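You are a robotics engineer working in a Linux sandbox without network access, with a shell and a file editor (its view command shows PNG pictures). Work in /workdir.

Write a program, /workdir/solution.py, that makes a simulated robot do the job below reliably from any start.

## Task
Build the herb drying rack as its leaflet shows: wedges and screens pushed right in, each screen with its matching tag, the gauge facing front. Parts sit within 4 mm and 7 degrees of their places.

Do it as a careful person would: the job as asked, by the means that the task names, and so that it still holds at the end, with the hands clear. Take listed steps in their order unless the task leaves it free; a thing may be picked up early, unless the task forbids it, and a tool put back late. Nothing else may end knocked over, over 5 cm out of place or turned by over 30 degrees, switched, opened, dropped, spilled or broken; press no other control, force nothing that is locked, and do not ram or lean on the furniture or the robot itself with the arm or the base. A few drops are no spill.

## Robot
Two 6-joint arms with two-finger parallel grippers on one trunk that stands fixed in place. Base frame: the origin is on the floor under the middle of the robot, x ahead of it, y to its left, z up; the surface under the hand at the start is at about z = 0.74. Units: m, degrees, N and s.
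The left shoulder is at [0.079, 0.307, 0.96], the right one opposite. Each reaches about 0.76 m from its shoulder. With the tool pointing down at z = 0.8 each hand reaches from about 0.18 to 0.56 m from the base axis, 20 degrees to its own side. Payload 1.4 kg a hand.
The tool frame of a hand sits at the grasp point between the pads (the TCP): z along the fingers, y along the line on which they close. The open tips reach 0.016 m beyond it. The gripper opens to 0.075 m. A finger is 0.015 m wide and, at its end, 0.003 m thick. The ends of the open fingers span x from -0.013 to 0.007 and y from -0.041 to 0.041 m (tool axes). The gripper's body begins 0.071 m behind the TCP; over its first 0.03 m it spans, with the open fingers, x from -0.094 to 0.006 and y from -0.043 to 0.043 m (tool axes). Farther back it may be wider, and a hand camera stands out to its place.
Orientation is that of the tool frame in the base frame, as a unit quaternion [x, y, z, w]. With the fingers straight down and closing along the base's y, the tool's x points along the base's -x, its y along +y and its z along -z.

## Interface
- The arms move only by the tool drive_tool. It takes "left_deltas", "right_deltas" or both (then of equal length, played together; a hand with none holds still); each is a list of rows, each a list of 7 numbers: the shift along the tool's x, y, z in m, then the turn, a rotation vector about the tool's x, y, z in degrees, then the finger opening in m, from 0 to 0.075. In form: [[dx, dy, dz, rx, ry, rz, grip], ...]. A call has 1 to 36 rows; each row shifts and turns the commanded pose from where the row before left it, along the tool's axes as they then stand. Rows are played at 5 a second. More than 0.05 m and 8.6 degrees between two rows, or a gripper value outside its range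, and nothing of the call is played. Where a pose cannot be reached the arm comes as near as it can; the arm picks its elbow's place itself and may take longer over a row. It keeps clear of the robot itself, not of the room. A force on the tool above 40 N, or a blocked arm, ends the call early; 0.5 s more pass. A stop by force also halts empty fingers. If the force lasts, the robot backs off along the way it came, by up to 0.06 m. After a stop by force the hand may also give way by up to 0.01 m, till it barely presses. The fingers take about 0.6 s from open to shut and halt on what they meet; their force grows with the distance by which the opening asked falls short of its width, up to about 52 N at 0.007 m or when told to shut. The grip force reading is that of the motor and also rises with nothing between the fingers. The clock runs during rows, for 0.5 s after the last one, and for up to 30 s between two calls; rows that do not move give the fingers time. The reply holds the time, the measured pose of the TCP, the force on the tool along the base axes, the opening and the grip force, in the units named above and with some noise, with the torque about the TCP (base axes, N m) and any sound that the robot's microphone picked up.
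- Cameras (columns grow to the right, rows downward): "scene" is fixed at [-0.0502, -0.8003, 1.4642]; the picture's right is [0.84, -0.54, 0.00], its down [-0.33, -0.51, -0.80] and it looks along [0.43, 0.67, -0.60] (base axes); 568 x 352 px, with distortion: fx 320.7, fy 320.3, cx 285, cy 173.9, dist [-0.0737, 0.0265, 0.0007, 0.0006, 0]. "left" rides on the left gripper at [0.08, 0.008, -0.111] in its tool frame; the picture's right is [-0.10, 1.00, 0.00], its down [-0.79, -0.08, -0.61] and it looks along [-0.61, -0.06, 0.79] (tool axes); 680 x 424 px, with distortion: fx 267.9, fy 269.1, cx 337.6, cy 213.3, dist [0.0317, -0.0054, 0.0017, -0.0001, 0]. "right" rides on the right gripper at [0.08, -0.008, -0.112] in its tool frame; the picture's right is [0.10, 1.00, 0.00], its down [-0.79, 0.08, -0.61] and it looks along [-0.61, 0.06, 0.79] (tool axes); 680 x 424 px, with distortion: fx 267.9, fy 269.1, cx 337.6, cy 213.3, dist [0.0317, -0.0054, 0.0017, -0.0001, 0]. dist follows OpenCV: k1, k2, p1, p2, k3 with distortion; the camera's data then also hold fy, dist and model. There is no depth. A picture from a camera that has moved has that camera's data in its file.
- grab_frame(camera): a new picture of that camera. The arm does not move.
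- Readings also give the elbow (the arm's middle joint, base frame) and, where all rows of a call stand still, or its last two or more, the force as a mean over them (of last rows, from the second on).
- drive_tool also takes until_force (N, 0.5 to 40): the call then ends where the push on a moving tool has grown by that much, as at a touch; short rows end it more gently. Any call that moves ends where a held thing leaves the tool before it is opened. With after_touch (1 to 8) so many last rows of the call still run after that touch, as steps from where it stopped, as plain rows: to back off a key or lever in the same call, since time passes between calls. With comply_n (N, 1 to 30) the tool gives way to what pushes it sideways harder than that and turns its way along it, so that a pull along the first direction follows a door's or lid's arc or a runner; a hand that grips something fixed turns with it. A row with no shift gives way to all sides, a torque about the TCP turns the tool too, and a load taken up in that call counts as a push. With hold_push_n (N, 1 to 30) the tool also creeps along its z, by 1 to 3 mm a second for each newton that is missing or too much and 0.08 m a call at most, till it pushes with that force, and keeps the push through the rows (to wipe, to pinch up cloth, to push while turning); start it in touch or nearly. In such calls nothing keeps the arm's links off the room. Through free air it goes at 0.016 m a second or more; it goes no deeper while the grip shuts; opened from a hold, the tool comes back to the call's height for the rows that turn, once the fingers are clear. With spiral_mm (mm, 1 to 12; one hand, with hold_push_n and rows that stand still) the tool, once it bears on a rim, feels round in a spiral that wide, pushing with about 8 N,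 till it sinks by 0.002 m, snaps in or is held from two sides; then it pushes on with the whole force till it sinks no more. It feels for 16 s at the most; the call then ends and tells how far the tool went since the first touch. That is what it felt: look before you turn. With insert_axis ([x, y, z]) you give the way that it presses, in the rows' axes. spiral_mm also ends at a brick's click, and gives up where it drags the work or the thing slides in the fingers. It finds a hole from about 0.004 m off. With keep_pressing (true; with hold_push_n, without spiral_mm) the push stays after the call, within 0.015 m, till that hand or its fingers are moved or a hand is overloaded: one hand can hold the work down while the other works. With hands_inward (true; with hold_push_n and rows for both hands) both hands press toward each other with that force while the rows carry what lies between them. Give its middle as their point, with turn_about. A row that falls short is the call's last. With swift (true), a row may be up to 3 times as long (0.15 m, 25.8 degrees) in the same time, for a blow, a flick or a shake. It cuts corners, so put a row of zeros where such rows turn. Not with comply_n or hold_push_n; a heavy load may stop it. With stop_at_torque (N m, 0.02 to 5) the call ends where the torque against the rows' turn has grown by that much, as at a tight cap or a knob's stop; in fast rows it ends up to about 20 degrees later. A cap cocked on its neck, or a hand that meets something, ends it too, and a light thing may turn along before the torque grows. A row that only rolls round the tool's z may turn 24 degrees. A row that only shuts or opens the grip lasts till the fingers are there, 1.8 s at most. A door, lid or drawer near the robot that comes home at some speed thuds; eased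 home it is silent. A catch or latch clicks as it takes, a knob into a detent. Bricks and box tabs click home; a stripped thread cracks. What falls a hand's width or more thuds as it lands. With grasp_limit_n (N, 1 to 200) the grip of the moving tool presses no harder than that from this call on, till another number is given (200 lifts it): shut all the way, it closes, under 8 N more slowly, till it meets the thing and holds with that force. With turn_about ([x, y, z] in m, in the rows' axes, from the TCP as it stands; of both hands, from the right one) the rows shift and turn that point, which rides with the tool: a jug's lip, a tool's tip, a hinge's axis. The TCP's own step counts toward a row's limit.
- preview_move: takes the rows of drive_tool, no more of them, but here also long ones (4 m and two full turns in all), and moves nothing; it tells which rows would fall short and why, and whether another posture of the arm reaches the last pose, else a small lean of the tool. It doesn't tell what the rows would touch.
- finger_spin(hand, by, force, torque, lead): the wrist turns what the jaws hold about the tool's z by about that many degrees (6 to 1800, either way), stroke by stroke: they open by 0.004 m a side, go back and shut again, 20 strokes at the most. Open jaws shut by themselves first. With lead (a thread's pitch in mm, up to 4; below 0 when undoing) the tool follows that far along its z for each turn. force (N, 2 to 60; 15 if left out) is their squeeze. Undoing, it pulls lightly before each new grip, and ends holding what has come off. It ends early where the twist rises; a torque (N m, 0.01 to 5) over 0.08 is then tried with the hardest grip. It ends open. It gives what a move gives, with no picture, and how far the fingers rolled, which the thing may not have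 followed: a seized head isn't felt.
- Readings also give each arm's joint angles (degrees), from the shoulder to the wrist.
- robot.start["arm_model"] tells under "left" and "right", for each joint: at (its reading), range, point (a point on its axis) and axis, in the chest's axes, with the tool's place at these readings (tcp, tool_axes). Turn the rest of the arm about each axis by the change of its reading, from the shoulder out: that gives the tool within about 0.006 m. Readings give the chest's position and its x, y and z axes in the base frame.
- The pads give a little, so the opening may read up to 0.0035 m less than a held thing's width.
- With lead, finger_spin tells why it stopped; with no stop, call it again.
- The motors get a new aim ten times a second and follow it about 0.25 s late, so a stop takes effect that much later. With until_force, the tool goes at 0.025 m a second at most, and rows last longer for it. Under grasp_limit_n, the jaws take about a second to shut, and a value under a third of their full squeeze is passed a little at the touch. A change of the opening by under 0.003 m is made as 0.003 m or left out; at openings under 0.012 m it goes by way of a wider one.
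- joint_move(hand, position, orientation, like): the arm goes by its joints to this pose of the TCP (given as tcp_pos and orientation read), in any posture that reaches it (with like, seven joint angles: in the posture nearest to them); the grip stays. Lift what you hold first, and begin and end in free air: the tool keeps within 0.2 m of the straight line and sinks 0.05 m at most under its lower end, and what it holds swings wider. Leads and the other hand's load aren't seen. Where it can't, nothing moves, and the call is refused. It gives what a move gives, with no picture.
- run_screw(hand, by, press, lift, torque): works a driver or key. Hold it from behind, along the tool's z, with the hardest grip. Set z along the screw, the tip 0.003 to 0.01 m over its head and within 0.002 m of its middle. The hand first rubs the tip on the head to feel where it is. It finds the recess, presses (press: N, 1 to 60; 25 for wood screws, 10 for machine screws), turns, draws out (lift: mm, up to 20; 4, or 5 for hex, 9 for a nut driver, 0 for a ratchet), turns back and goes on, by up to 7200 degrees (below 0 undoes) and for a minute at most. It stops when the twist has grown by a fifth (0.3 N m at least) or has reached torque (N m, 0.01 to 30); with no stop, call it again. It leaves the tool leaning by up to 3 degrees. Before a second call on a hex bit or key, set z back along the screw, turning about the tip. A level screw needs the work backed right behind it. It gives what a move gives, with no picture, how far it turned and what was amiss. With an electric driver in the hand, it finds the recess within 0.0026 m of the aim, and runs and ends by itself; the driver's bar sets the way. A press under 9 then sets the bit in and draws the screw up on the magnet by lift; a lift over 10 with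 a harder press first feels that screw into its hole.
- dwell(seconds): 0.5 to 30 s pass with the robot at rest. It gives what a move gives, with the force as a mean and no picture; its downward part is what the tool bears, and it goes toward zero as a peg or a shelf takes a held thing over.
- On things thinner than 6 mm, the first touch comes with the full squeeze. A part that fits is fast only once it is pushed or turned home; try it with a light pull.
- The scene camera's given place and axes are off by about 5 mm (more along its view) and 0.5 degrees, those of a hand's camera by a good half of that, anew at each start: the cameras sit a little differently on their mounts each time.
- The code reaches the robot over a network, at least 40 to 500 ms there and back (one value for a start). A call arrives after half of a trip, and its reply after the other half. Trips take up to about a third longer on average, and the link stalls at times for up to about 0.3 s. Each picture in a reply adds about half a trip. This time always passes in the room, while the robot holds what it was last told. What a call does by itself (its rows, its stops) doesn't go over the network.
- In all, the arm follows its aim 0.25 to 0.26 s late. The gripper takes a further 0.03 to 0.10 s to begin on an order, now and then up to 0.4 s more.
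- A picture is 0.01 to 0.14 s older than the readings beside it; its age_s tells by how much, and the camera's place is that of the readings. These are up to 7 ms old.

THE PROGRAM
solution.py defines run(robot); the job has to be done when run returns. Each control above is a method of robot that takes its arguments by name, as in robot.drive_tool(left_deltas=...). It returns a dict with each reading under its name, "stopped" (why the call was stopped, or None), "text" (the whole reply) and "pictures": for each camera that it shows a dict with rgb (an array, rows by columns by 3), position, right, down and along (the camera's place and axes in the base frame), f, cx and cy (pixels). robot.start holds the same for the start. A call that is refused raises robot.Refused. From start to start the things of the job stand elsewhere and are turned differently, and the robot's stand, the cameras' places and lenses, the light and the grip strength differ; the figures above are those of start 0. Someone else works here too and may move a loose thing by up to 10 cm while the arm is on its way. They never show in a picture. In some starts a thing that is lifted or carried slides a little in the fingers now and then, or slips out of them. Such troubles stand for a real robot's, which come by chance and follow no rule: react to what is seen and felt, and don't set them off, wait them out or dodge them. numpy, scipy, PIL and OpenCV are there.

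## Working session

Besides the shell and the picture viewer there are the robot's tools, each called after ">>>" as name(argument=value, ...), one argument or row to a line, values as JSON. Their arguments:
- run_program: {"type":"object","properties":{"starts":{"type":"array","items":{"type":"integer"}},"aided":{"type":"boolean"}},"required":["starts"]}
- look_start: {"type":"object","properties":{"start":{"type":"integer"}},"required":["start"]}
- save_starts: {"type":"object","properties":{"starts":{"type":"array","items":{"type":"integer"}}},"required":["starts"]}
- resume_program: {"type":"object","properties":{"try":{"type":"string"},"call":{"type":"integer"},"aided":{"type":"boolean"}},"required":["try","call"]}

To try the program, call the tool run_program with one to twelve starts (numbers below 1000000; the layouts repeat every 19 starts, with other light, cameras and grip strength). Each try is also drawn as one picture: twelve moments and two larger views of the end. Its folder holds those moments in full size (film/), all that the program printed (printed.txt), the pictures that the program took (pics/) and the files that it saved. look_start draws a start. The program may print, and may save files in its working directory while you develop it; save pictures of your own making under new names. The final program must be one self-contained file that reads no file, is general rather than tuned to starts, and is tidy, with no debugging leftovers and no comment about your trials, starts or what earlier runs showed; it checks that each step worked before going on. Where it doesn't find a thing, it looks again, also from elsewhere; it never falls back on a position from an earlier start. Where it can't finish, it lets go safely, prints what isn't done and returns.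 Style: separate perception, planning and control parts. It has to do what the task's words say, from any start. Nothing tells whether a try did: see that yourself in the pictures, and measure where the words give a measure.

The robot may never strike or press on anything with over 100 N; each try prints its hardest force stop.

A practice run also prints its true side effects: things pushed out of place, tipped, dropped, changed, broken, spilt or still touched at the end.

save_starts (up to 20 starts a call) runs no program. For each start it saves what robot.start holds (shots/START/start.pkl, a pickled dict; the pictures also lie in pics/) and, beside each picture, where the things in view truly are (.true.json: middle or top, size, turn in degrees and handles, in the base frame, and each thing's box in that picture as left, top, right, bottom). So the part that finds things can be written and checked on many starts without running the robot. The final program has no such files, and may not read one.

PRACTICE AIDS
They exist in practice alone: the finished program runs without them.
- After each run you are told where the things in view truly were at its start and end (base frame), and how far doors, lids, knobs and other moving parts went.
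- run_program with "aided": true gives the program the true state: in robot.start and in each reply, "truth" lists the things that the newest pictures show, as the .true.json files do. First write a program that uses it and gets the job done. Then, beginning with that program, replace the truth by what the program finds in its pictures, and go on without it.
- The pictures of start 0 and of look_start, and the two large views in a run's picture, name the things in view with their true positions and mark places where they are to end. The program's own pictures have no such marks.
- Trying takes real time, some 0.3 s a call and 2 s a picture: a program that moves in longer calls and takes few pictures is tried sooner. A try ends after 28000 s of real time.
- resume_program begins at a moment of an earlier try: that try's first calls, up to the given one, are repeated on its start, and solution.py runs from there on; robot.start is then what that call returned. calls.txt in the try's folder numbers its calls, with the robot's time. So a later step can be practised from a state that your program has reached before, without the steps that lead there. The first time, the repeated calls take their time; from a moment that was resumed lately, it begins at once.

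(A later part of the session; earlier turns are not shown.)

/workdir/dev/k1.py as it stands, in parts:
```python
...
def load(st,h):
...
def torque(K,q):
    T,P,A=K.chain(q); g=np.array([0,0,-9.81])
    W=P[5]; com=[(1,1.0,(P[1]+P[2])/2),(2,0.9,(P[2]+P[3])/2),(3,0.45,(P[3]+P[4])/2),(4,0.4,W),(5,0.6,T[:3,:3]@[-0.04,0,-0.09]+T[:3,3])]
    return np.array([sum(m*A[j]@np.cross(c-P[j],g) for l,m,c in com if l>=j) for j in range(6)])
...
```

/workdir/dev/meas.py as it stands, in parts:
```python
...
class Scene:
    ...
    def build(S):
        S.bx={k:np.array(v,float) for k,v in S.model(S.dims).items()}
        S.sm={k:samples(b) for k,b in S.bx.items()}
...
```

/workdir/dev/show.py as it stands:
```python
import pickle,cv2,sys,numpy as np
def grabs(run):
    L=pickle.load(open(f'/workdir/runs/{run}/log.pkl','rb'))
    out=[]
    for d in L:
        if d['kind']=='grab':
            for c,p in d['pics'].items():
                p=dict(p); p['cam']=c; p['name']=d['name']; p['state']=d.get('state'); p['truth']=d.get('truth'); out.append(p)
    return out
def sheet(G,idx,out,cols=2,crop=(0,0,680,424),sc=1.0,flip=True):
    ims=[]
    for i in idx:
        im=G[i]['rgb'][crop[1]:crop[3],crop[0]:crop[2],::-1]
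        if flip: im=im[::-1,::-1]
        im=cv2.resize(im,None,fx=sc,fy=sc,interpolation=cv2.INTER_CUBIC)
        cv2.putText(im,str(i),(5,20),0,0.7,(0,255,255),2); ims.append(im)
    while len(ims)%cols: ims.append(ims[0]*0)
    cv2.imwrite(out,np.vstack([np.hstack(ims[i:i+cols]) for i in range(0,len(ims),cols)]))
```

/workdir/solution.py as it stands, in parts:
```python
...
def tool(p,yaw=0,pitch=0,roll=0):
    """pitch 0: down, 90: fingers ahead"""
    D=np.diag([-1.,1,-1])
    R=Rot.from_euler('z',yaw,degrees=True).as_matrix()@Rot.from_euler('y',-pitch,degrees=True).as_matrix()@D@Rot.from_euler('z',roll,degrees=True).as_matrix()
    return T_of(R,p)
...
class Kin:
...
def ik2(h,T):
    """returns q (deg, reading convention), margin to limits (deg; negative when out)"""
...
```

View /workdir/v/a.png

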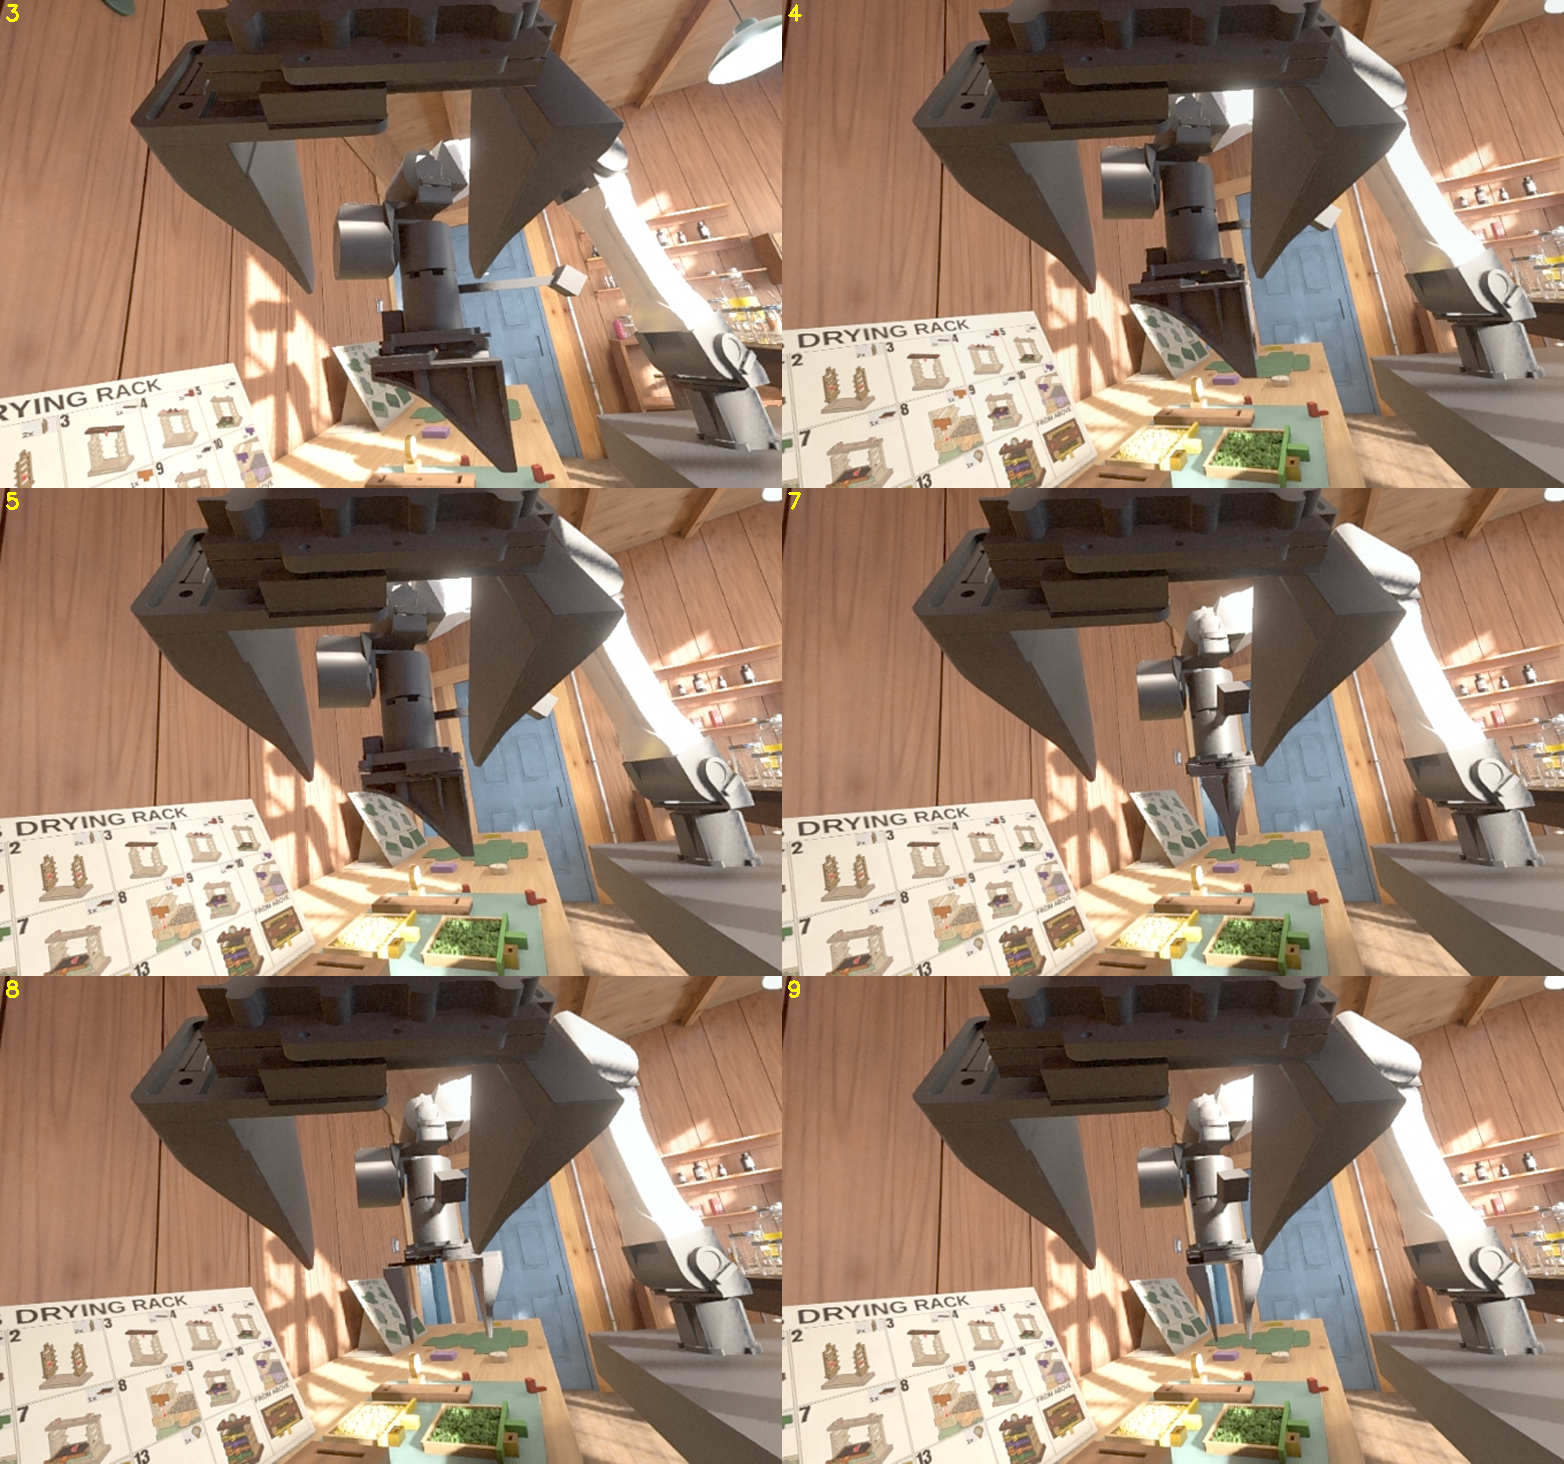

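```bash
cd /workdir; mkdir -p src
cat > src/10_geometry.py <<'E'
# ==================================================================================================
# Geometry.  Poses are 4 x 4 matrices, lengths are in metres, angles in radians.  A twist is a small
# shift followed by a rotation vector.  Most functions also take stacks of their arguments.
# ==================================================================================================

MM = 1e-3
DEG = np.pi / 180
X, Y, Z = np.eye(3)


def unit(v):
    return v / np.maximum(np.linalg.norm(v, axis=-1, keepdims=True), 1e-12)


def length(v):
    return np.linalg.norm(v, axis=-1)


def make_pose(position=(0.0, 0.0, 0.0), rotation=np.eye(3)):
    position, rotation = np.asarray(position, float), np.asarray(rotation, float)
    pose = np.zeros(np.broadcast_shapes(position.shape[:-1], rotation.shape[:-2]) + (4, 4))
    pose[..., :3, :3], pose[..., :3, 3], pose[..., 3, 3] = rotation, position, 1.0
    return pose


def shift_mm(x=0.0, y=0.0, z=0.0):
    return make_pose(np.array([x, y, z], float) * MM)


def rotation_of(vector):
    vector = np.array(vector, float)
    return Rotation.from_rotvec(vector.reshape(-1, 3)).as_matrix().reshape(vector.shape[:-1] + (3, 3))


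def turn(axis, angle):
    """The pose that turns by an angle about X, Y or Z."""
    i = int(np.argmax(axis))
    j, k = (i + 1) % 3, (i + 2) % 3
    pose = np.zeros(np.shape(angle) + (4, 4))
    pose[..., i, i] = pose[..., 3, 3] = 1.0
    pose[..., j, j] = pose[..., k, k] = np.cos(angle)
    pose[..., k, j] = np.sin(angle)
    pose[..., j, k] = -pose[..., k, j]
    return pose


def invert(pose):
    back = np.swapaxes(pose[..., :3, :3], -1, -2)
    return make_pose(-(back @ pose[..., :3, 3:])[..., 0], back)


def transform(pose, points):
    """Carries points (n x 3) by a pose, or by each pose of a stack."""
    return points @ np.swapaxes(pose[..., :3, :3], -1, -2) + pose[..., None, :3, 3]


def place_of(pose, point):
    return pose[..., :3, :3] @ point + pose[..., :3, 3]


def shifted(pose, offset):
    return make_pose(offset) @ pose


def twist_pose(twist):
    twist = np.asarray(twist, float)
    return make_pose(twist[..., :3], rotation_of(twist[..., 3:]))


def pose_twist(pose):
    vector = Rotation.from_matrix(pose[..., :3, :3].reshape(-1, 3, 3)).as_rotvec()
    return np.concatenate([pose[..., :3, 3], vector.reshape(pose.shape[:-2] + (3,))], -1)


def adjoint(pose):
    """Turns a twist in a pose's own axes into one in the axes that the pose is given in."""
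    matrix = np.zeros((6, 6))
    matrix[:3, :3] = matrix[3:, 3:] = pose[:3, :3]
    matrix[:3, 3:] = np.cross(pose[:3, 3], pose[:3, :3].T).T
    return matrix


def gap_between(first, second):
    """The distance and the angle between two poses."""
    twist = pose_twist(invert(first) @ second)
    return length(twist[..., :3]), length(twist[..., 3:])


def blend(first, second, fractions):
    """Poses on the straight, evenly turning way from one pose to another."""
    return first @ twist_pose(np.asarray(fractions)[:, None] * pose_twist(invert(first) @ second))


def aligning(source, target):
    """The smallest rotation that takes one unit vector to another."""
    axis = np.cross(source, target)
    if length(axis) < 1e-9:
        axis = np.cross(source, X if abs(source[0]) < 0.9 else Y) * 1e-9
    return rotation_of(unit(axis) * np.arctan2(length(axis), source @ target))


def box_distance(points, boxes):
    """Signed distance from each point to each box; a box is its lowest and its highest corner."""
    beyond = np.abs(points[..., None, :] - (boxes[:, :3] + boxes[:, 3:]) / 2) - (boxes[:, 3:] - boxes[:, :3]) / 2
    outside = np.maximum(beyond, 0)
    deepest = np.maximum(np.maximum(beyond[..., 0], beyond[..., 1]), beyond[..., 2])
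    return np.sqrt(np.einsum("...i,...i->...", outside, outside)) + np.minimum(deepest, 0)


def boxes_hide(eye, points, boxes):
    """Whether any box lies on the line of sight from the eye to each point."""
    sight = points - eye
    inverse = 1 / np.where(np.abs(sight) < 1e-12, 1e-12, sight)
    enter, leave = np.zeros((len(points), len(boxes))), np.ones((len(points), len(boxes)))
    for axis in range(3):
        low = np.outer(inverse[:, axis], boxes[:, axis] - eye[axis])
        high = np.outer(inverse[:, axis], boxes[:, axis + 3] - eye[axis])
        enter, leave = np.maximum(enter, np.minimum(low, high)), np.minimum(leave, np.maximum(low, high))
    return (enter < leave).any(1)


def hull_hides(eye, points, planes):
    """The same for a convex solid, given by the equations of its faces."""
    rate = (points - eye) @ planes[:, :3].T
    crossing = -(planes[:, :3] @ eye + planes[:, 3]) / np.where(np.abs(rate) < 1e-12, 1e-12, rate)
    enter = np.where(rate < 0, crossing, 0).max(1, initial=0)
    leave = np.where(rate >= 0, crossing, 1).min(1, initial=1)
    return enter < leave


def spheres_hide(eye, points, centres, radii):
    sight = points - eye
    reach = length(sight)[:, None]
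    along = np.clip(sight @ (centres - eye).T / reach, 0, reach)
    return (length(centres - eye) ** 2 - 2 * along * (sight @ (centres - eye).T) / reach + along ** 2
            < radii ** 2).any(1)


E
cd dev; python3 -c "
from show import *
G=grabs('005_start0')
print([(i,g['name'],g['cam'],g['state'][g['cam']+'_grip_width'] if g['cam']!='scene' else 0) for i,g in enumerate(G)])
for g in G: g['rgb']=(255*(g['rgb']/255.)**0.5).astype(np.uint8)
idx=[i for i,g in enumerate(G) if g['cam']=='right']
sheet(G,idx[:3]+[3],'../v/a.png',cols=2,sc=1.75,crop=(110,140,580,424))
"
```

```text
[(0, 'home', 'left', 0.075), (1, 'home', 'right', 0.075), (2, 'hand', 'scene', 0), (3, 'hand', 'left', 0.075), (4, 'hand', 'left', 0.075), (5, 'handshut', 'left', 0.075), (6, 'shut', 'right', 0.0), (7, 'handshut', 'left', 0.075), (8, 'hand', 'left', 0.075), (9, 'hand30', 'left', 0.075), (10, '30', 'right', 0.0295), (11, 'hand30', 'left', 0.075), (12, 'shut', 'left', 0.0)]
```

View /workdir/v/a.png

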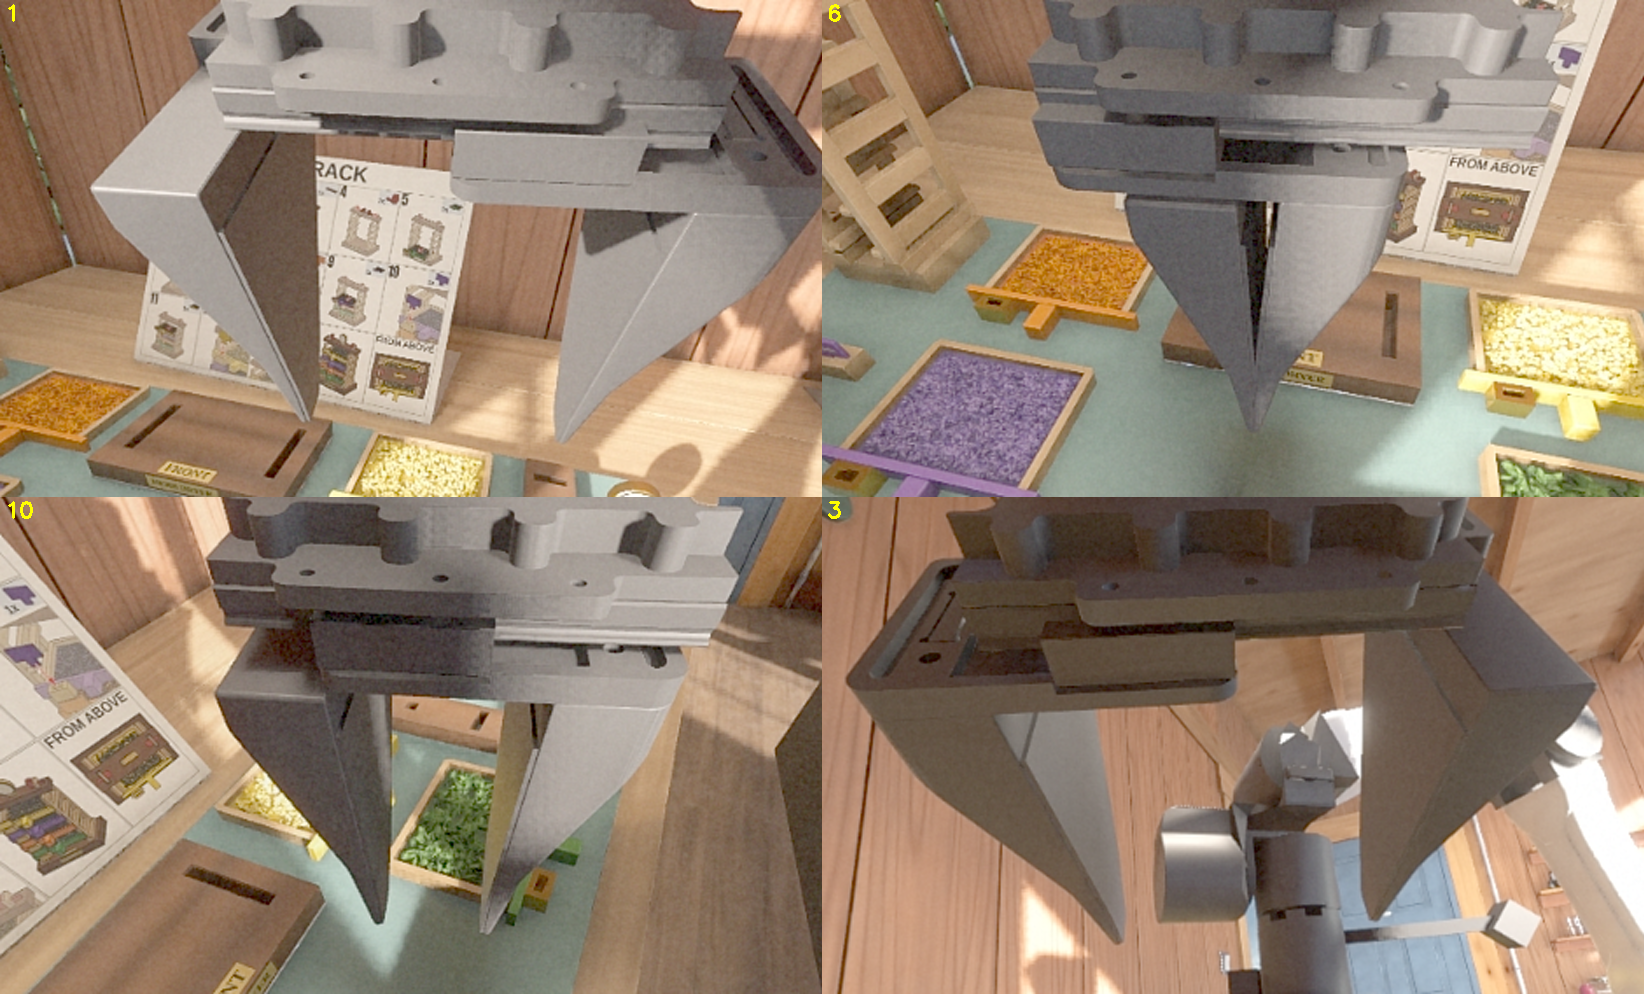

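```bash
cd /workdir; cat > src/00_head.py <<'E'
"""Builds the herb drying rack with a two-armed robot.

The file has these parts, each using only those before it:

  Geometry     poses, boxes and lines of sight
  Parts        the shapes of the kit, how each part can be held, and where it belongs
  Arms         kinematics, bulk and the ways in which a light arm differs from its readings
  Perception   one estimate of the arms' errors and all poses, fitted to edges in the pictures
  Planning     clearances, paths, camera views, grips and regrips
  Control      moving the arms and fingers, and pushing
  Task         the steps of the leaflet, each checked before the next

All poses are kept in the frame of the work board: its origin is the middle of the board's top,
x points away from the robot, y to the robot's left and z up.
"""

import itertools
from dataclasses import dataclass, field
from functools import cached_property

import cv2
import numpy as np
from scipy.spatial import ConvexHull
from scipy.spatial.transform import Rotation


E
cat > src/20_shapes.py <<'E'
# ==================================================================================================
# Parts.  Shapes are unions of boxes, written in millimetres.
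# ==================================================================================================

def block(x, y, z, paint=None):
    """A box.  Each of x, y and z is a span, or a width about zero."""
    spans = [sorted(s) if np.ndim(s) else (-s / 2, s / 2) for s in (x, y, z)]
    return np.array(spans, float).T.ravel() * MM, paint


def about(middle, width):
    return middle - width / 2, middle + width / 2


def hollowed(solid, *holes):
    """The boxes that remain of a box when holes are cut from it."""
    pieces = [solid[0]]
    for hole, _ in holes:
        kept = []
        for piece in pieces:
            if (piece[:3] >= hole[3:]).any() or (piece[3:] <= hole[:3]).any():
                kept.append(piece)
                continue
            piece = piece.copy()
            for axis in (2, 1, 0):
                for near, far, sign in ((axis, axis + 3, 1), (axis + 3, axis, -1)):
                    if sign * piece[near] < sign * hole[near]:
                        kept.append(piece.copy())
                        kept[-1][far] = piece[near] = hole[near]
        pieces = kept
    return [(piece, solid[1]) for piece in pieces]


def sphere_directions(count):
    height = 1 - (2 * np.arange(count) + 1) / count
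    angle = np.arange(count) * np.pi * (3 - np.sqrt(5))
    return np.column_stack([np.sqrt(1 - height ** 2) * np.cos(angle), np.sqrt(1 - height ** 2) * np.sin(angle), height])


VIEW_DIRECTIONS = sphere_directions(200)


@dataclass
class Samples:
    """Points on a shape: on its edges (way = tangent, label = line) or its faces (label = paint)."""
    points: np.ndarray
    outward: np.ndarray
    ways: np.ndarray
    labels: np.ndarray

    def __len__(self):
        return len(self.points)

    def __getitem__(self, chosen):
        return Samples(self.points[chosen], self.outward[chosen], self.ways[chosen], self.labels[chosen])

    @staticmethod
    def joined(groups):
        return Samples(*(np.concatenate([getattr(g, name) for g in groups])
                         for name in ("points", "outward", "ways", "labels")))

    def moved(self, pose):
        rotation = pose[:3, :3].T
        return Samples(transform(pose, self.points), self.outward @ rotation, self.ways @ rotation, self.labels)

    def thinned(self, count):
        return self[np.random.default_rng(0).permutation(len(self))[:count]]

    def lifted(self):
        """The points, moved just clear of the surface for tests of visibility."""
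        return self.points + 0.4 * MM * self.outward


def line_samples(start, end, outward, label, spacing):
    count = max(1, int(round(length(end - start) / spacing)))
    points = start + np.outer((np.arange(count) + 0.5) / count, end - start)
    return Samples(points, np.tile(outward, (count, 1)), np.tile(unit(end - start), (count, 1)), np.full(count, label))


class Shape:
    """A union of boxes.  Round things have boxes for their bulk, but edges and faces of their own."""

    def __init__(self, blocks, spacing=2.5, bulk=(), round_edges=(), round_faces=()):
        self.drawn = np.array([box for box, _ in blocks])
        self.paints = [paint for _, paint in blocks]
        self.boxes = np.array([box for box, _ in [*blocks, *bulk]])
        self.bounds = np.concatenate([self.boxes[:, :3].min(0), self.boxes[:, 3:].max(0)])[None]
        self.centre = (self.bounds[0, :3] + self.bounds[0, 3:]) / 2
        self.radius = length(self.bounds[0, 3:] - self.centre)
        self.spacing = spacing * MM
        self.round_edges, self.round_faces = round_edges, round_faces

    @cached_property
    def corners(self):
        picks = np.array(list(itertools.product((0, 3), repeat=3))) + np.arange(3)
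        points = self.boxes[:, picks].reshape(-1, 3)
        return points[ConvexHull(points).vertices]

    def _paint_at(self, points):
        """A number for the paint of the box round each point; 0 in free air."""
        inside = box_distance(points, self.drawn) < 0
        numbers = np.array([self.paints.index(paint) + 1 for paint in self.paints])
        return np.where(inside.any(1), numbers[inside.argmax(1)], 0)

    @cached_property
    def edges(self):
        """Samples of the creases, outlines and paint borders."""
        lines, seen = {}, set()
        groups = []
        for box, axis, first, second in itertools.product(self.drawn, range(3), (0, 3), (0, 3)):
            u, v = (axis + 1) % 3, (axis + 2) % 3
            start = box[:3].copy()
            start[u], start[v] = box[u + first], box[v + second]
            end = start.copy()
            end[axis] = box[axis + 3]
            label = lines.setdefault((axis, round(start[u], 5), round(start[v], 5)), len(lines))
            line = line_samples(start, end, np.zeros(3), label, self.spacing)
            quadrants = np.array([a * np.eye(3)[u] + b * np.eye(3)[v] for a in (1, -1) for b in (1, -1)])
            paints = np.array([self._paint_at(line.points + 0.1 * MM * q) for q in quadrants]).T
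            filled = (paints > 0).sum(1)
            border = (filled == 2) & (paints.max(1) != np.where(paints > 0, paints, 99).min(1))
            line.outward = np.sign((paints == 0) @ quadrants)
            keys = [(label, int(place // self.spacing)) for place in line.points[:, axis]]
            keep = ((filled % 2 == 1) | border) & np.array([key not in seen for key in keys])
            seen.update(itertools.compress(keys, keep))
            groups.append(line[keep])
        return Samples.joined([*groups, *self.round_edges])

    @cached_property
    def faces(self):
        """Samples of the free faces."""
        groups = []
        for (box, paint), axis, side in itertools.product(zip(self.drawn, self.paints), range(3), (0, 3)):
            counts = np.maximum(1, np.round((box[3:] - box[:3]) / (1.5 * self.spacing))).astype(int)
            ticks = [box[a] + (np.arange(n) + 0.5) / n * (box[a + 3] - box[a]) for a, n in enumerate(counts)]
            ticks[axis] = [box[axis + side]]
            points = np.array(list(itertools.product(*ticks)))
            normals = np.tile(np.eye(3)[axis] * (1 if side else -1), (len(points), 1))
            face = Samples(points, normals, normals, np.full(len(points), paint or "", dtype="U12"))
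            groups.append(face[box_distance(face.lifted(), self.boxes).min(1) > 0])
        return Samples.joined([*groups, *self.round_faces])

    @cached_property
    def probes(self):
        """Points that stand for the shape when it is carried past others."""
        return np.vstack([self.corners, self.edges.thinned(140).points])

    @cached_property
    def sketch(self):
        """A few edge and face samples, each with a table of the directions that it is seen from."""
        result = []
        for samples in (self.edges.thinned(300), self.faces[self.faces.labels != ""].thinned(160)):
            seen = [~boxes_hide(self.centre + 2 * direction, samples.lifted(), self.boxes)
                    for direction in VIEW_DIRECTIONS]
            result.append((samples, np.array(seen)))
        return result


BOARD_THICKNESS = 12
BASE_TOP = 26                   # heights over the board
BAR_UNDERSIDE = BASE_TOP + 178
BAR_TOP = BAR_UNDERSIDE + 16
FIRST_RUNNER = BASE_TOP + 22
RUNNER_PITCH = 38
FRAME_OFFSET = 72
HERBS = ("nettle", "calendula", "lavender", "chamomile")       # from the bottom up


def board_shape():
    return Shape([block(330, 860, (-BOARD_THICKNESS, 0), "teal"),
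                  block(about(90, 90), about(365, 90), (0, 22), "pine"),
                  block(about(-115, 20), about(365, 104), (0, 16), "pine"),
                  block(about(-45, 20), about(365, 104), (0, 16), "pine"),
                  block(about(80, 28), about(-395, 28), (0, 18), "pine")], spacing=5)


def base_shape():
    slots = [block(74, about(side * FRAME_OFFSET, 10.8), (6, 30)) for side in (1, -1)]
    return Shape(hollowed(block(120, 190, (0, BASE_TOP), "walnut"), *slots), spacing=3)


def frame_shape():
    """A side frame: the origin is under its foot, the runners point along y."""
    blocks = [block(100, 17.4, (0, 12), "pine"), block(100, 7.6, (164, 178), "pine"),
              block(70, 8, (-18, 0), "pine")]
    blocks += hollowed(block(30, 8, (178, 213), "pine"), block(7.6, 20, (193.5, 204.2)))
    blocks += [block((side * 34, side * 50), 7.6, (12, 164), "pine") for side in (1, -1)]
    for level in 16 + RUNNER_PITCH * np.arange(4):
        blocks += [block(92, (3.8, 13), (level, level + 6), "pine"), block(68, 7.6, (level, level + 15), "pine")]
    return Shape(blocks, spacing=3)


def bar_shape():
    slots = [block(32, about(side * FRAME_OFFSET, 10), 40) for side in (1, -1)]
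    return Shape(hollowed(block(48, 196, (0, 16), "cherry"), *slots, block(11.8, 11.8, 40)))


def wedge_shape():
    """A wedge: the pin points along x."""
    return Shape([block((-18.5, -5.5), 14, (0, 24), "red"), block((-5.5, 16), 6, (0.3, 7.8), "red")],
                 spacing=1.5, bulk=[block((16, 18.5), 4, (1, 5))])


def screen_shape(herb):
    """A screen: the handle points along -x."""
    tray = hollowed(block((-34, 67.2), 132, (0, 12), "pine"), block((-35, 61.2), 120, 40))
    socket = hollowed(block((-57, -40), about(44, 26), (0, 16), "brass"), block(about(-48.8, 7), about(44, 15), (3, 20)))
    front = [block((-40, -34), 151.6, (0, 16), herb), block((-68, -40), 14.6, (0.5, 15.5), herb)]
    bed = Shape([block((-34, 61.2), 120, (0, 9), herb + " bed")]).faces
    return Shape(front + tray + socket, bulk=[block((-34, 61.2), 120, (0, 9))], round_faces=[bed[bed.outward[:, 2] > 0]])


def tag_shape(herb):
    """A tag: its face looks along -x."""
    return Shape([block(4, 36, (12, 28), herb), block(3.9, 12, (0, 12), herb)], spacing=1.5)


def gauge_shape():
    """The gauge: its dial looks along -x."""
    middle, radius, depth = 40, 22, 14
    angles = np.arange(0, 360, 5) * DEG
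    spokes = np.column_stack([0 * angles, np.cos(angles), np.sin(angles)])
    tangents = np.cross(X, spokes)
    arcs = np.arange(len(angles)) // 9
    edges, faces = [], []
    for side in (-1, 1):
        hub = np.array([side * depth / 2, 0, middle]) * MM
        edges.append(Samples(hub + radius * MM * spokes, spokes + side * X, tangents, 1000 + 20 * side + arcs))
        discs = np.vstack([hub + r * MM * spokes[::step] for r, step in ((5, 9), (10, 4), (15, 3))])
        normals = np.tile(side * X, (len(discs), 1))
        faces.append(Samples(discs, normals, normals, np.full(len(discs), "dial" if side < 0 else "brass")))
    faces.append(Samples((middle * Z + radius * spokes) * MM, spokes, spokes, np.full(len(spokes), "brass")))
    bulk = [block(depth, 2 * radius * np.cos(a), about(middle, 2 * radius * np.sin(a)))
            for a in np.array([15, 30, 45, 60, 75]) * DEG]
    return Shape([block(10, 10, (0, 13), "brass"), block(14, 16, (13, 19), "brass")],
                 spacing=1.5, bulk=bulk, round_edges=edges, round_faces=faces)


E
cat > src/30_arm.py <<'E'
# ==================================================================================================
# Arms.  Joint angles are counted from the pose with the upper arm upright and the hand ahead, and
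# poses are given from the point where the first joint's axis meets the height of the shoulder.
# ==================================================================================================

SIDES = ("left", "right")
ARM_ROOTS = {"left": shift_mm(60, 300, 960), "right": shift_mm(60, -300, 960)}
LINKS = np.array([[0, 0, 0], [20, 0, 0], [0, 0, 264], [245, 0, 60], [74, 0, 0], [0, 0, 0]]) * MM
JOINT_AXES = np.array([Z, Y, Y, Y, Z, X])
JOINT_LIMITS = np.array([[-148, 148], [-88, 118], [-88, 85], [-88, 88], [-88, 88], [-118, 118]]) * DEG
WRIST_TO_TOOL = shift_mm(166.3, 0, -44.1) @ turn(Y, np.pi / 2)
FULL_OPENING = 75 * MM


def link_poses(joints):
    """The poses of the six links and of the tool."""
    pose, poses = np.eye(4), []
    for i in range(6):
        pose = pose @ make_pose(LINKS[i]) @ turn(JOINT_AXES[i], joints[..., i])
        poses.append(pose)
    return np.stack([*poses, pose @ WRIST_TO_TOOL], -3)


def tool_pose(joints):
    return link_poses(joints)[..., 6, :, :]


def solve_joints(tool):
    """The joint angles for a tool pose; the elbow is straight where the pose is out of reach."""
    wrist = tool @ invert(WRIST_TO_TOOL)
    place = wrist[..., :3, 3]
    heading = np.arctan2(place[..., 1], place[..., 0])
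    m = turn(Z, -heading) @ wrist
    swing = np.arcsin(np.clip(m[..., 1, 0], -1, 1))
    dip = np.arctan2(-m[..., 2, 0], m[..., 0, 0])
    roll = np.arctan2(-m[..., 1, 2], m[..., 1, 1])
    out = length(place[..., :2]) - LINKS[1, 0] - LINKS[4, 0] * np.cos(dip)
    up = place[..., 2] + LINKS[4, 0] * np.sin(dip)
    upper, fore = length(LINKS[2]), length(LINKS[3])
    bend = np.arccos(np.clip((out ** 2 + up ** 2 - upper ** 2 - fore ** 2) / (2 * upper * fore), -1, 1))
    shoulder = np.arctan2(out, up) - np.arctan2(fore * np.sin(bend), upper + fore * np.cos(bend))
    elbow = bend - np.arctan2(LINKS[3, 0], LINKS[3, 2])
    return np.stack([heading, shoulder, elbow, dip - shoulder - elbow, swing, roll], -1)


def joint_room(joints):
    """How far the joints are from their stops and the elbow from being stretched."""
    stops = np.minimum(joints - JOINT_LIMITS[:, 0], JOINT_LIMITS[:, 1] - joints).min(-1)
    return np.minimum(stops, (joints[..., 2] + np.arctan2(LINKS[3, 0], LINKS[3, 2])) / 2 - 4 * DEG)


def joint_twists(poses):
    """The twist of the tool, about the arm's root, for a turn of each joint."""
    axes = (poses[..., :6, :3, :3] @ JOINT_AXES[:, :, None])[..., 0]
    return np.concatenate([np.cross(poses[..., :6, :3, 3], axes), axes], -1)


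LINK_MASSES = np.array([0, 1.0, 0.9, 0.45, 0.4, 0.6])
LINK_MIDDLES = np.array([[0, 0, 0], [0, 0, 132], [122, 0, 30], [37, 0, 0], [0, 0, 0], [76, 0, -4]]) * MM


def gravity_torques(poses):
    middles = (poses[..., :6, :3, :3] @ LINK_MIDDLES[:, :, None])[..., 0] + poses[..., :6, :3, 3]
    twists = joint_twists(poses)
    rises = twists[..., :, None, 2] + np.cross(twists[..., :, None, 3:], middles[..., None, :, :])[..., 2]
    return -9.81 * (np.triu(rises) @ LINK_MASSES)


# A joint's true angle differs from its reading by an offset, by sag under the torque that it bears,
# by backlash and by a remainder that changes from posture to posture.  These are the terms' usual
# sizes and spreads, six to a row.
JOINT_ERROR_USUAL = np.array([[0, 0, 0, 0, 0, 0], [0, 0.05, 0.01, 0.32, 0.5, 0.3],
                              [-0.09, 0, 0, 0.12, 0.08, 0], [0, 0, 0, 0, 0, 0]]).ravel() * DEG
JOINT_ERROR_SPREAD = np.array([[0.5, 0.6, 0.6, 1.8, 1.8, 1.8], [0, 0.04, 0.04, 0.15, 0.25, 0.3],
                               [0.04, 0, 0, 0.06, 0.06, 0.05], [0.05, 0.04, 0.04, 0.08, 0.08, 0.1]]).ravel() * DEG
ROOT_ERROR_USUAL = twist_pose([0, 0, -1.3 * MM, 0, -1.05 * DEG, 0])
ROOT_ERROR_SPREAD = np.array([4 * MM, 4 * MM, 2.5 * MM, 0.2 * DEG, 0.4 * DEG, 0.1 * DEG])
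CAMERA_ERROR_SPREAD = np.array([2.5 * MM] * 3 + [0.7 * DEG] * 3)


def joint_error_factors(joints, heading_drift):
    """What the four rows of error terms are multiplied by; heading_drift is joint 1's last way."""
    torques = gravity_torques(link_poses(joints))
    slack = np.tanh(torques / 0.03)
    slack[..., 0] = heading_drift
    return np.stack([np.ones_like(torques), torques, slack, np.ones_like(torques)], -2)


# A finger's sections from the tip back, in the tool's axes: z, the back edge's x, and the thickness.
FINGER_SECTIONS = np.array([[16, -4, 2.5], [0, -19, 4.5], [-10, -28, 6.5], [-20, -38, 10], [-32, -50, 15.5],
                            [-41, -63, 19.5], [-48, -80, 22], [-52, -96, 23], [-70, -96, 28]]) * MM
FINGER_FRONT = 7 * MM
HAND_BODY = block((-96, 8), 84, (-90, -61))[0]


def finger_corners(sections):
    """Corners of the finger on the side of +y, with the hand shut."""
    return np.array([(x, y, z) for z, back, thickness in sections
                     for x in (FINGER_FRONT, back) for y in (0, thickness)])


def finger_points():
    points = []
    for z in np.array([16, 12, 8, 4, 0, -5, -10, -16, -22, -29, -36, -43, -48, -52, -61, -70]) * MM:
        back, thickness = (np.interp(-z, -FINGER_SECTIONS[:, 0], FINGER_SECTIONS[:, i]) for i in (1, 2))
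        count = min(2 + int((FINGER_FRONT - back) / (6 * MM)), 7)
        points += [(x, y, z) for x in np.linspace(FINGER_FRONT, back, count) for y in (0, thickness)]
        points += [(x, thickness / 2, z) for x in (FINGER_FRONT, back) if thickness > 8 * MM]
    return np.array(points)


FINGER_POINTS = finger_points()
FINGER_HULLS = [finger_corners(FINGER_SECTIONS[:4]), finger_corners(FINGER_SECTIONS[3:6]),
                finger_corners(FINGER_SECTIONS[5:])]


def sphere_row(start, end, count, radius):
    return np.column_stack([np.linspace(start, end, count), np.full(count, radius)]) * MM


# Spheres that cover the rest of the arm, as x, y, z and radius, by the index of their link.
ARM_SPHERES = {
    0: sphere_row((0, 0, -75), (15, 0, 0), 3, 55),
    1: sphere_row((0, 0, 50), (0, 0, 264), 6, 45),
    2: sphere_row((10, 0, 50), (245, 0, 60), 8, 38),
    3: np.vstack([sphere_row((25, 0, 0), (50, 0, 5), 2, 36), sphere_row((74, 0, 47), (74, 0, 70), 2, 36)]),
    6: np.vstack([*(sphere_row((-86, y, -78), (-3, y, -78), 6, 13) for y in (-32, -11, 11, 32)),
                  sphere_row((-44, 0, -105), (-44, 0, -175), 5, 31), sphere_row((-83, -9, -97), (-83, 9, -97), 2, 16),
                  sphere_row((-10, 0, -121), (70, 0, -121), 9, 9), sphere_row((88, -9, -121), (88, 9, -121), 2, 17)]),
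}
SPHERE_RADII = np.concatenate([spheres[:, 3] for spheres in ARM_SPHERES.values()])
SPHERE_LINKS = np.concatenate([np.full(len(spheres), link) for link, spheres in ARM_SPHERES.items()])


def sphere_centres(poses):
    return np.concatenate([transform(poses[..., link, :, :], spheres[:, :3])
                           for link, spheres in ARM_SPHERES.items()], -2)


def both_fingers(points, opening):
    """Points of one finger, placed on both fingers at an opening."""
    one = points + opening / 2 * Y
    return np.vstack([one, one * (1, -1, 1)])


def aimed_tool(position, yaw=0.0, pitch=0.0, roll=0.0):
    """A tool pose.  With no turn the fingers point down, and pitch raises them toward +x."""
    return make_pose(position) @ turn(Z, yaw) @ turn(Y, np.pi - np.asarray(pitch)) @ turn(Z, roll)


E
cat > build.py <<'E'
"""python3 build.py [dev files...] : concatenates src (and dev add-ons) into solution.py"""
import sys,glob
def build(extra=(),out='/workdir/solution.py'):
    s=''.join(open(f).read() for f in sorted(glob.glob('/workdir/src/*.py'))).rstrip()+'\n'
    for f in extra: s+='\n\n'+(open(f).read() if f.endswith('.py') else f+'\n')
    open(out,'w').write(s)
if __name__=='__main__':
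    build(sys.argv[1:]); build((),'/workdir/dev/sol.py')
E
python3 build.py; cd dev; cat > t1.py <<'E'
from sol import *
import pickle,time,lib0,k1
d=pickle.load(open('../shots/3/start.pkl','rb'))
for h in SIDES:
    T=lib0.pose(d,h); q=solve_joints(invert(ARM_ROOTS[h])@T); print(q/DEG,d[h+'_joint angles'],gap_between(ARM_ROOTS[h]@tool_pose(q),T),joint_room(q)/DEG)
    K=lib0.Kin(d['arm_model'][h]); print(gravity_torques(link_poses(q)),k1.torque(K,lib0.ik2(h,T)[0]))
print(np.abs(aimed_tool([1,2,3],.2,.3,.4)-lib0.tool([1,2,3],.2/DEG,.3/DEG,.4/DEG)).max())
for s in (board_shape(),base_shape(),frame_shape(),bar_shape(),wedge_shape(),screen_shape('nettle'),tag_shape('nettle'),gauge_shape()):
    t=time.time(); print(len(s.boxes),len(s.edges),len(s.faces),len(s.corners),[x[1].mean().round(2) for x in s.sketch],round(time.time()-t,2))
print(len(FINGER_POINTS),len(SPHERE_RADII))
E
export OMP_NUM_THREADS=1 OPENBLAS_NUM_THREADS=1; python3 t1.py; python3 -c "import sys,numpy,scipy,cv2;print(sys.version,numpy.__version__,scipy.__version__,cv2.__version__)"
```

```text
[-39.72   8.15  -3.22  84.95   0.4  -39.6 ] [39.7, 8.1, 0.0, 86.8, 85.0, 90.3, 39.6] (np.float64(1.3877787807814457e-17), np.float64(6.421866494806134e-17)) 3.0482291789058786
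[-0.    5.67  4.63 -0.02  0.01 -0.  ] [0.   5.76 4.72 0.07 0.01 0.  ]
[-29.84   5.65  -2.13  86.19  -0.75 -29.72] [-29.8, 5.6, 0.0, 87.9, 86.1, 90.8, -29.7] (np.float64(0.0), np.float64(1.2112166358356021e-16)) 1.811644013393597
[-0.    5.33  4.61 -0.01  0.02  0.  ] [ 0.    5.43  4.7   0.07 -0.02  0.  ]
1.1102230246251565e-16
5 1408 11082 17 [np.float64(0.61), np.float64(0.48)] 0.16
8 730 3262 8 [np.float64(0.57), np.float64(0.47)] 0.12
17 1738 2484 24 [np.float64(0.54), np.float64(0.44)] 0.12
10 656 2020 8 [np.float64(0.63), np.float64(0.49)] 0.08
3 228 451 16 [np.float64(0.7), np.float64(0.52)] 0.03
11 1052 2170 20 [np.float64(0.58), np.float64(0.45)] 0.08
2 196 384 12 [np.float64(0.75), np.float64(0.54)] 0.04
7 332 396 36 [np.float64(0.66), np.float64(0.49)] 0.04
218 63
3.13.15 (main, Aug  5 2026, 12:25:43) [GCC 15.3.0] 2.3.5 1.16.1 4.12.0
```

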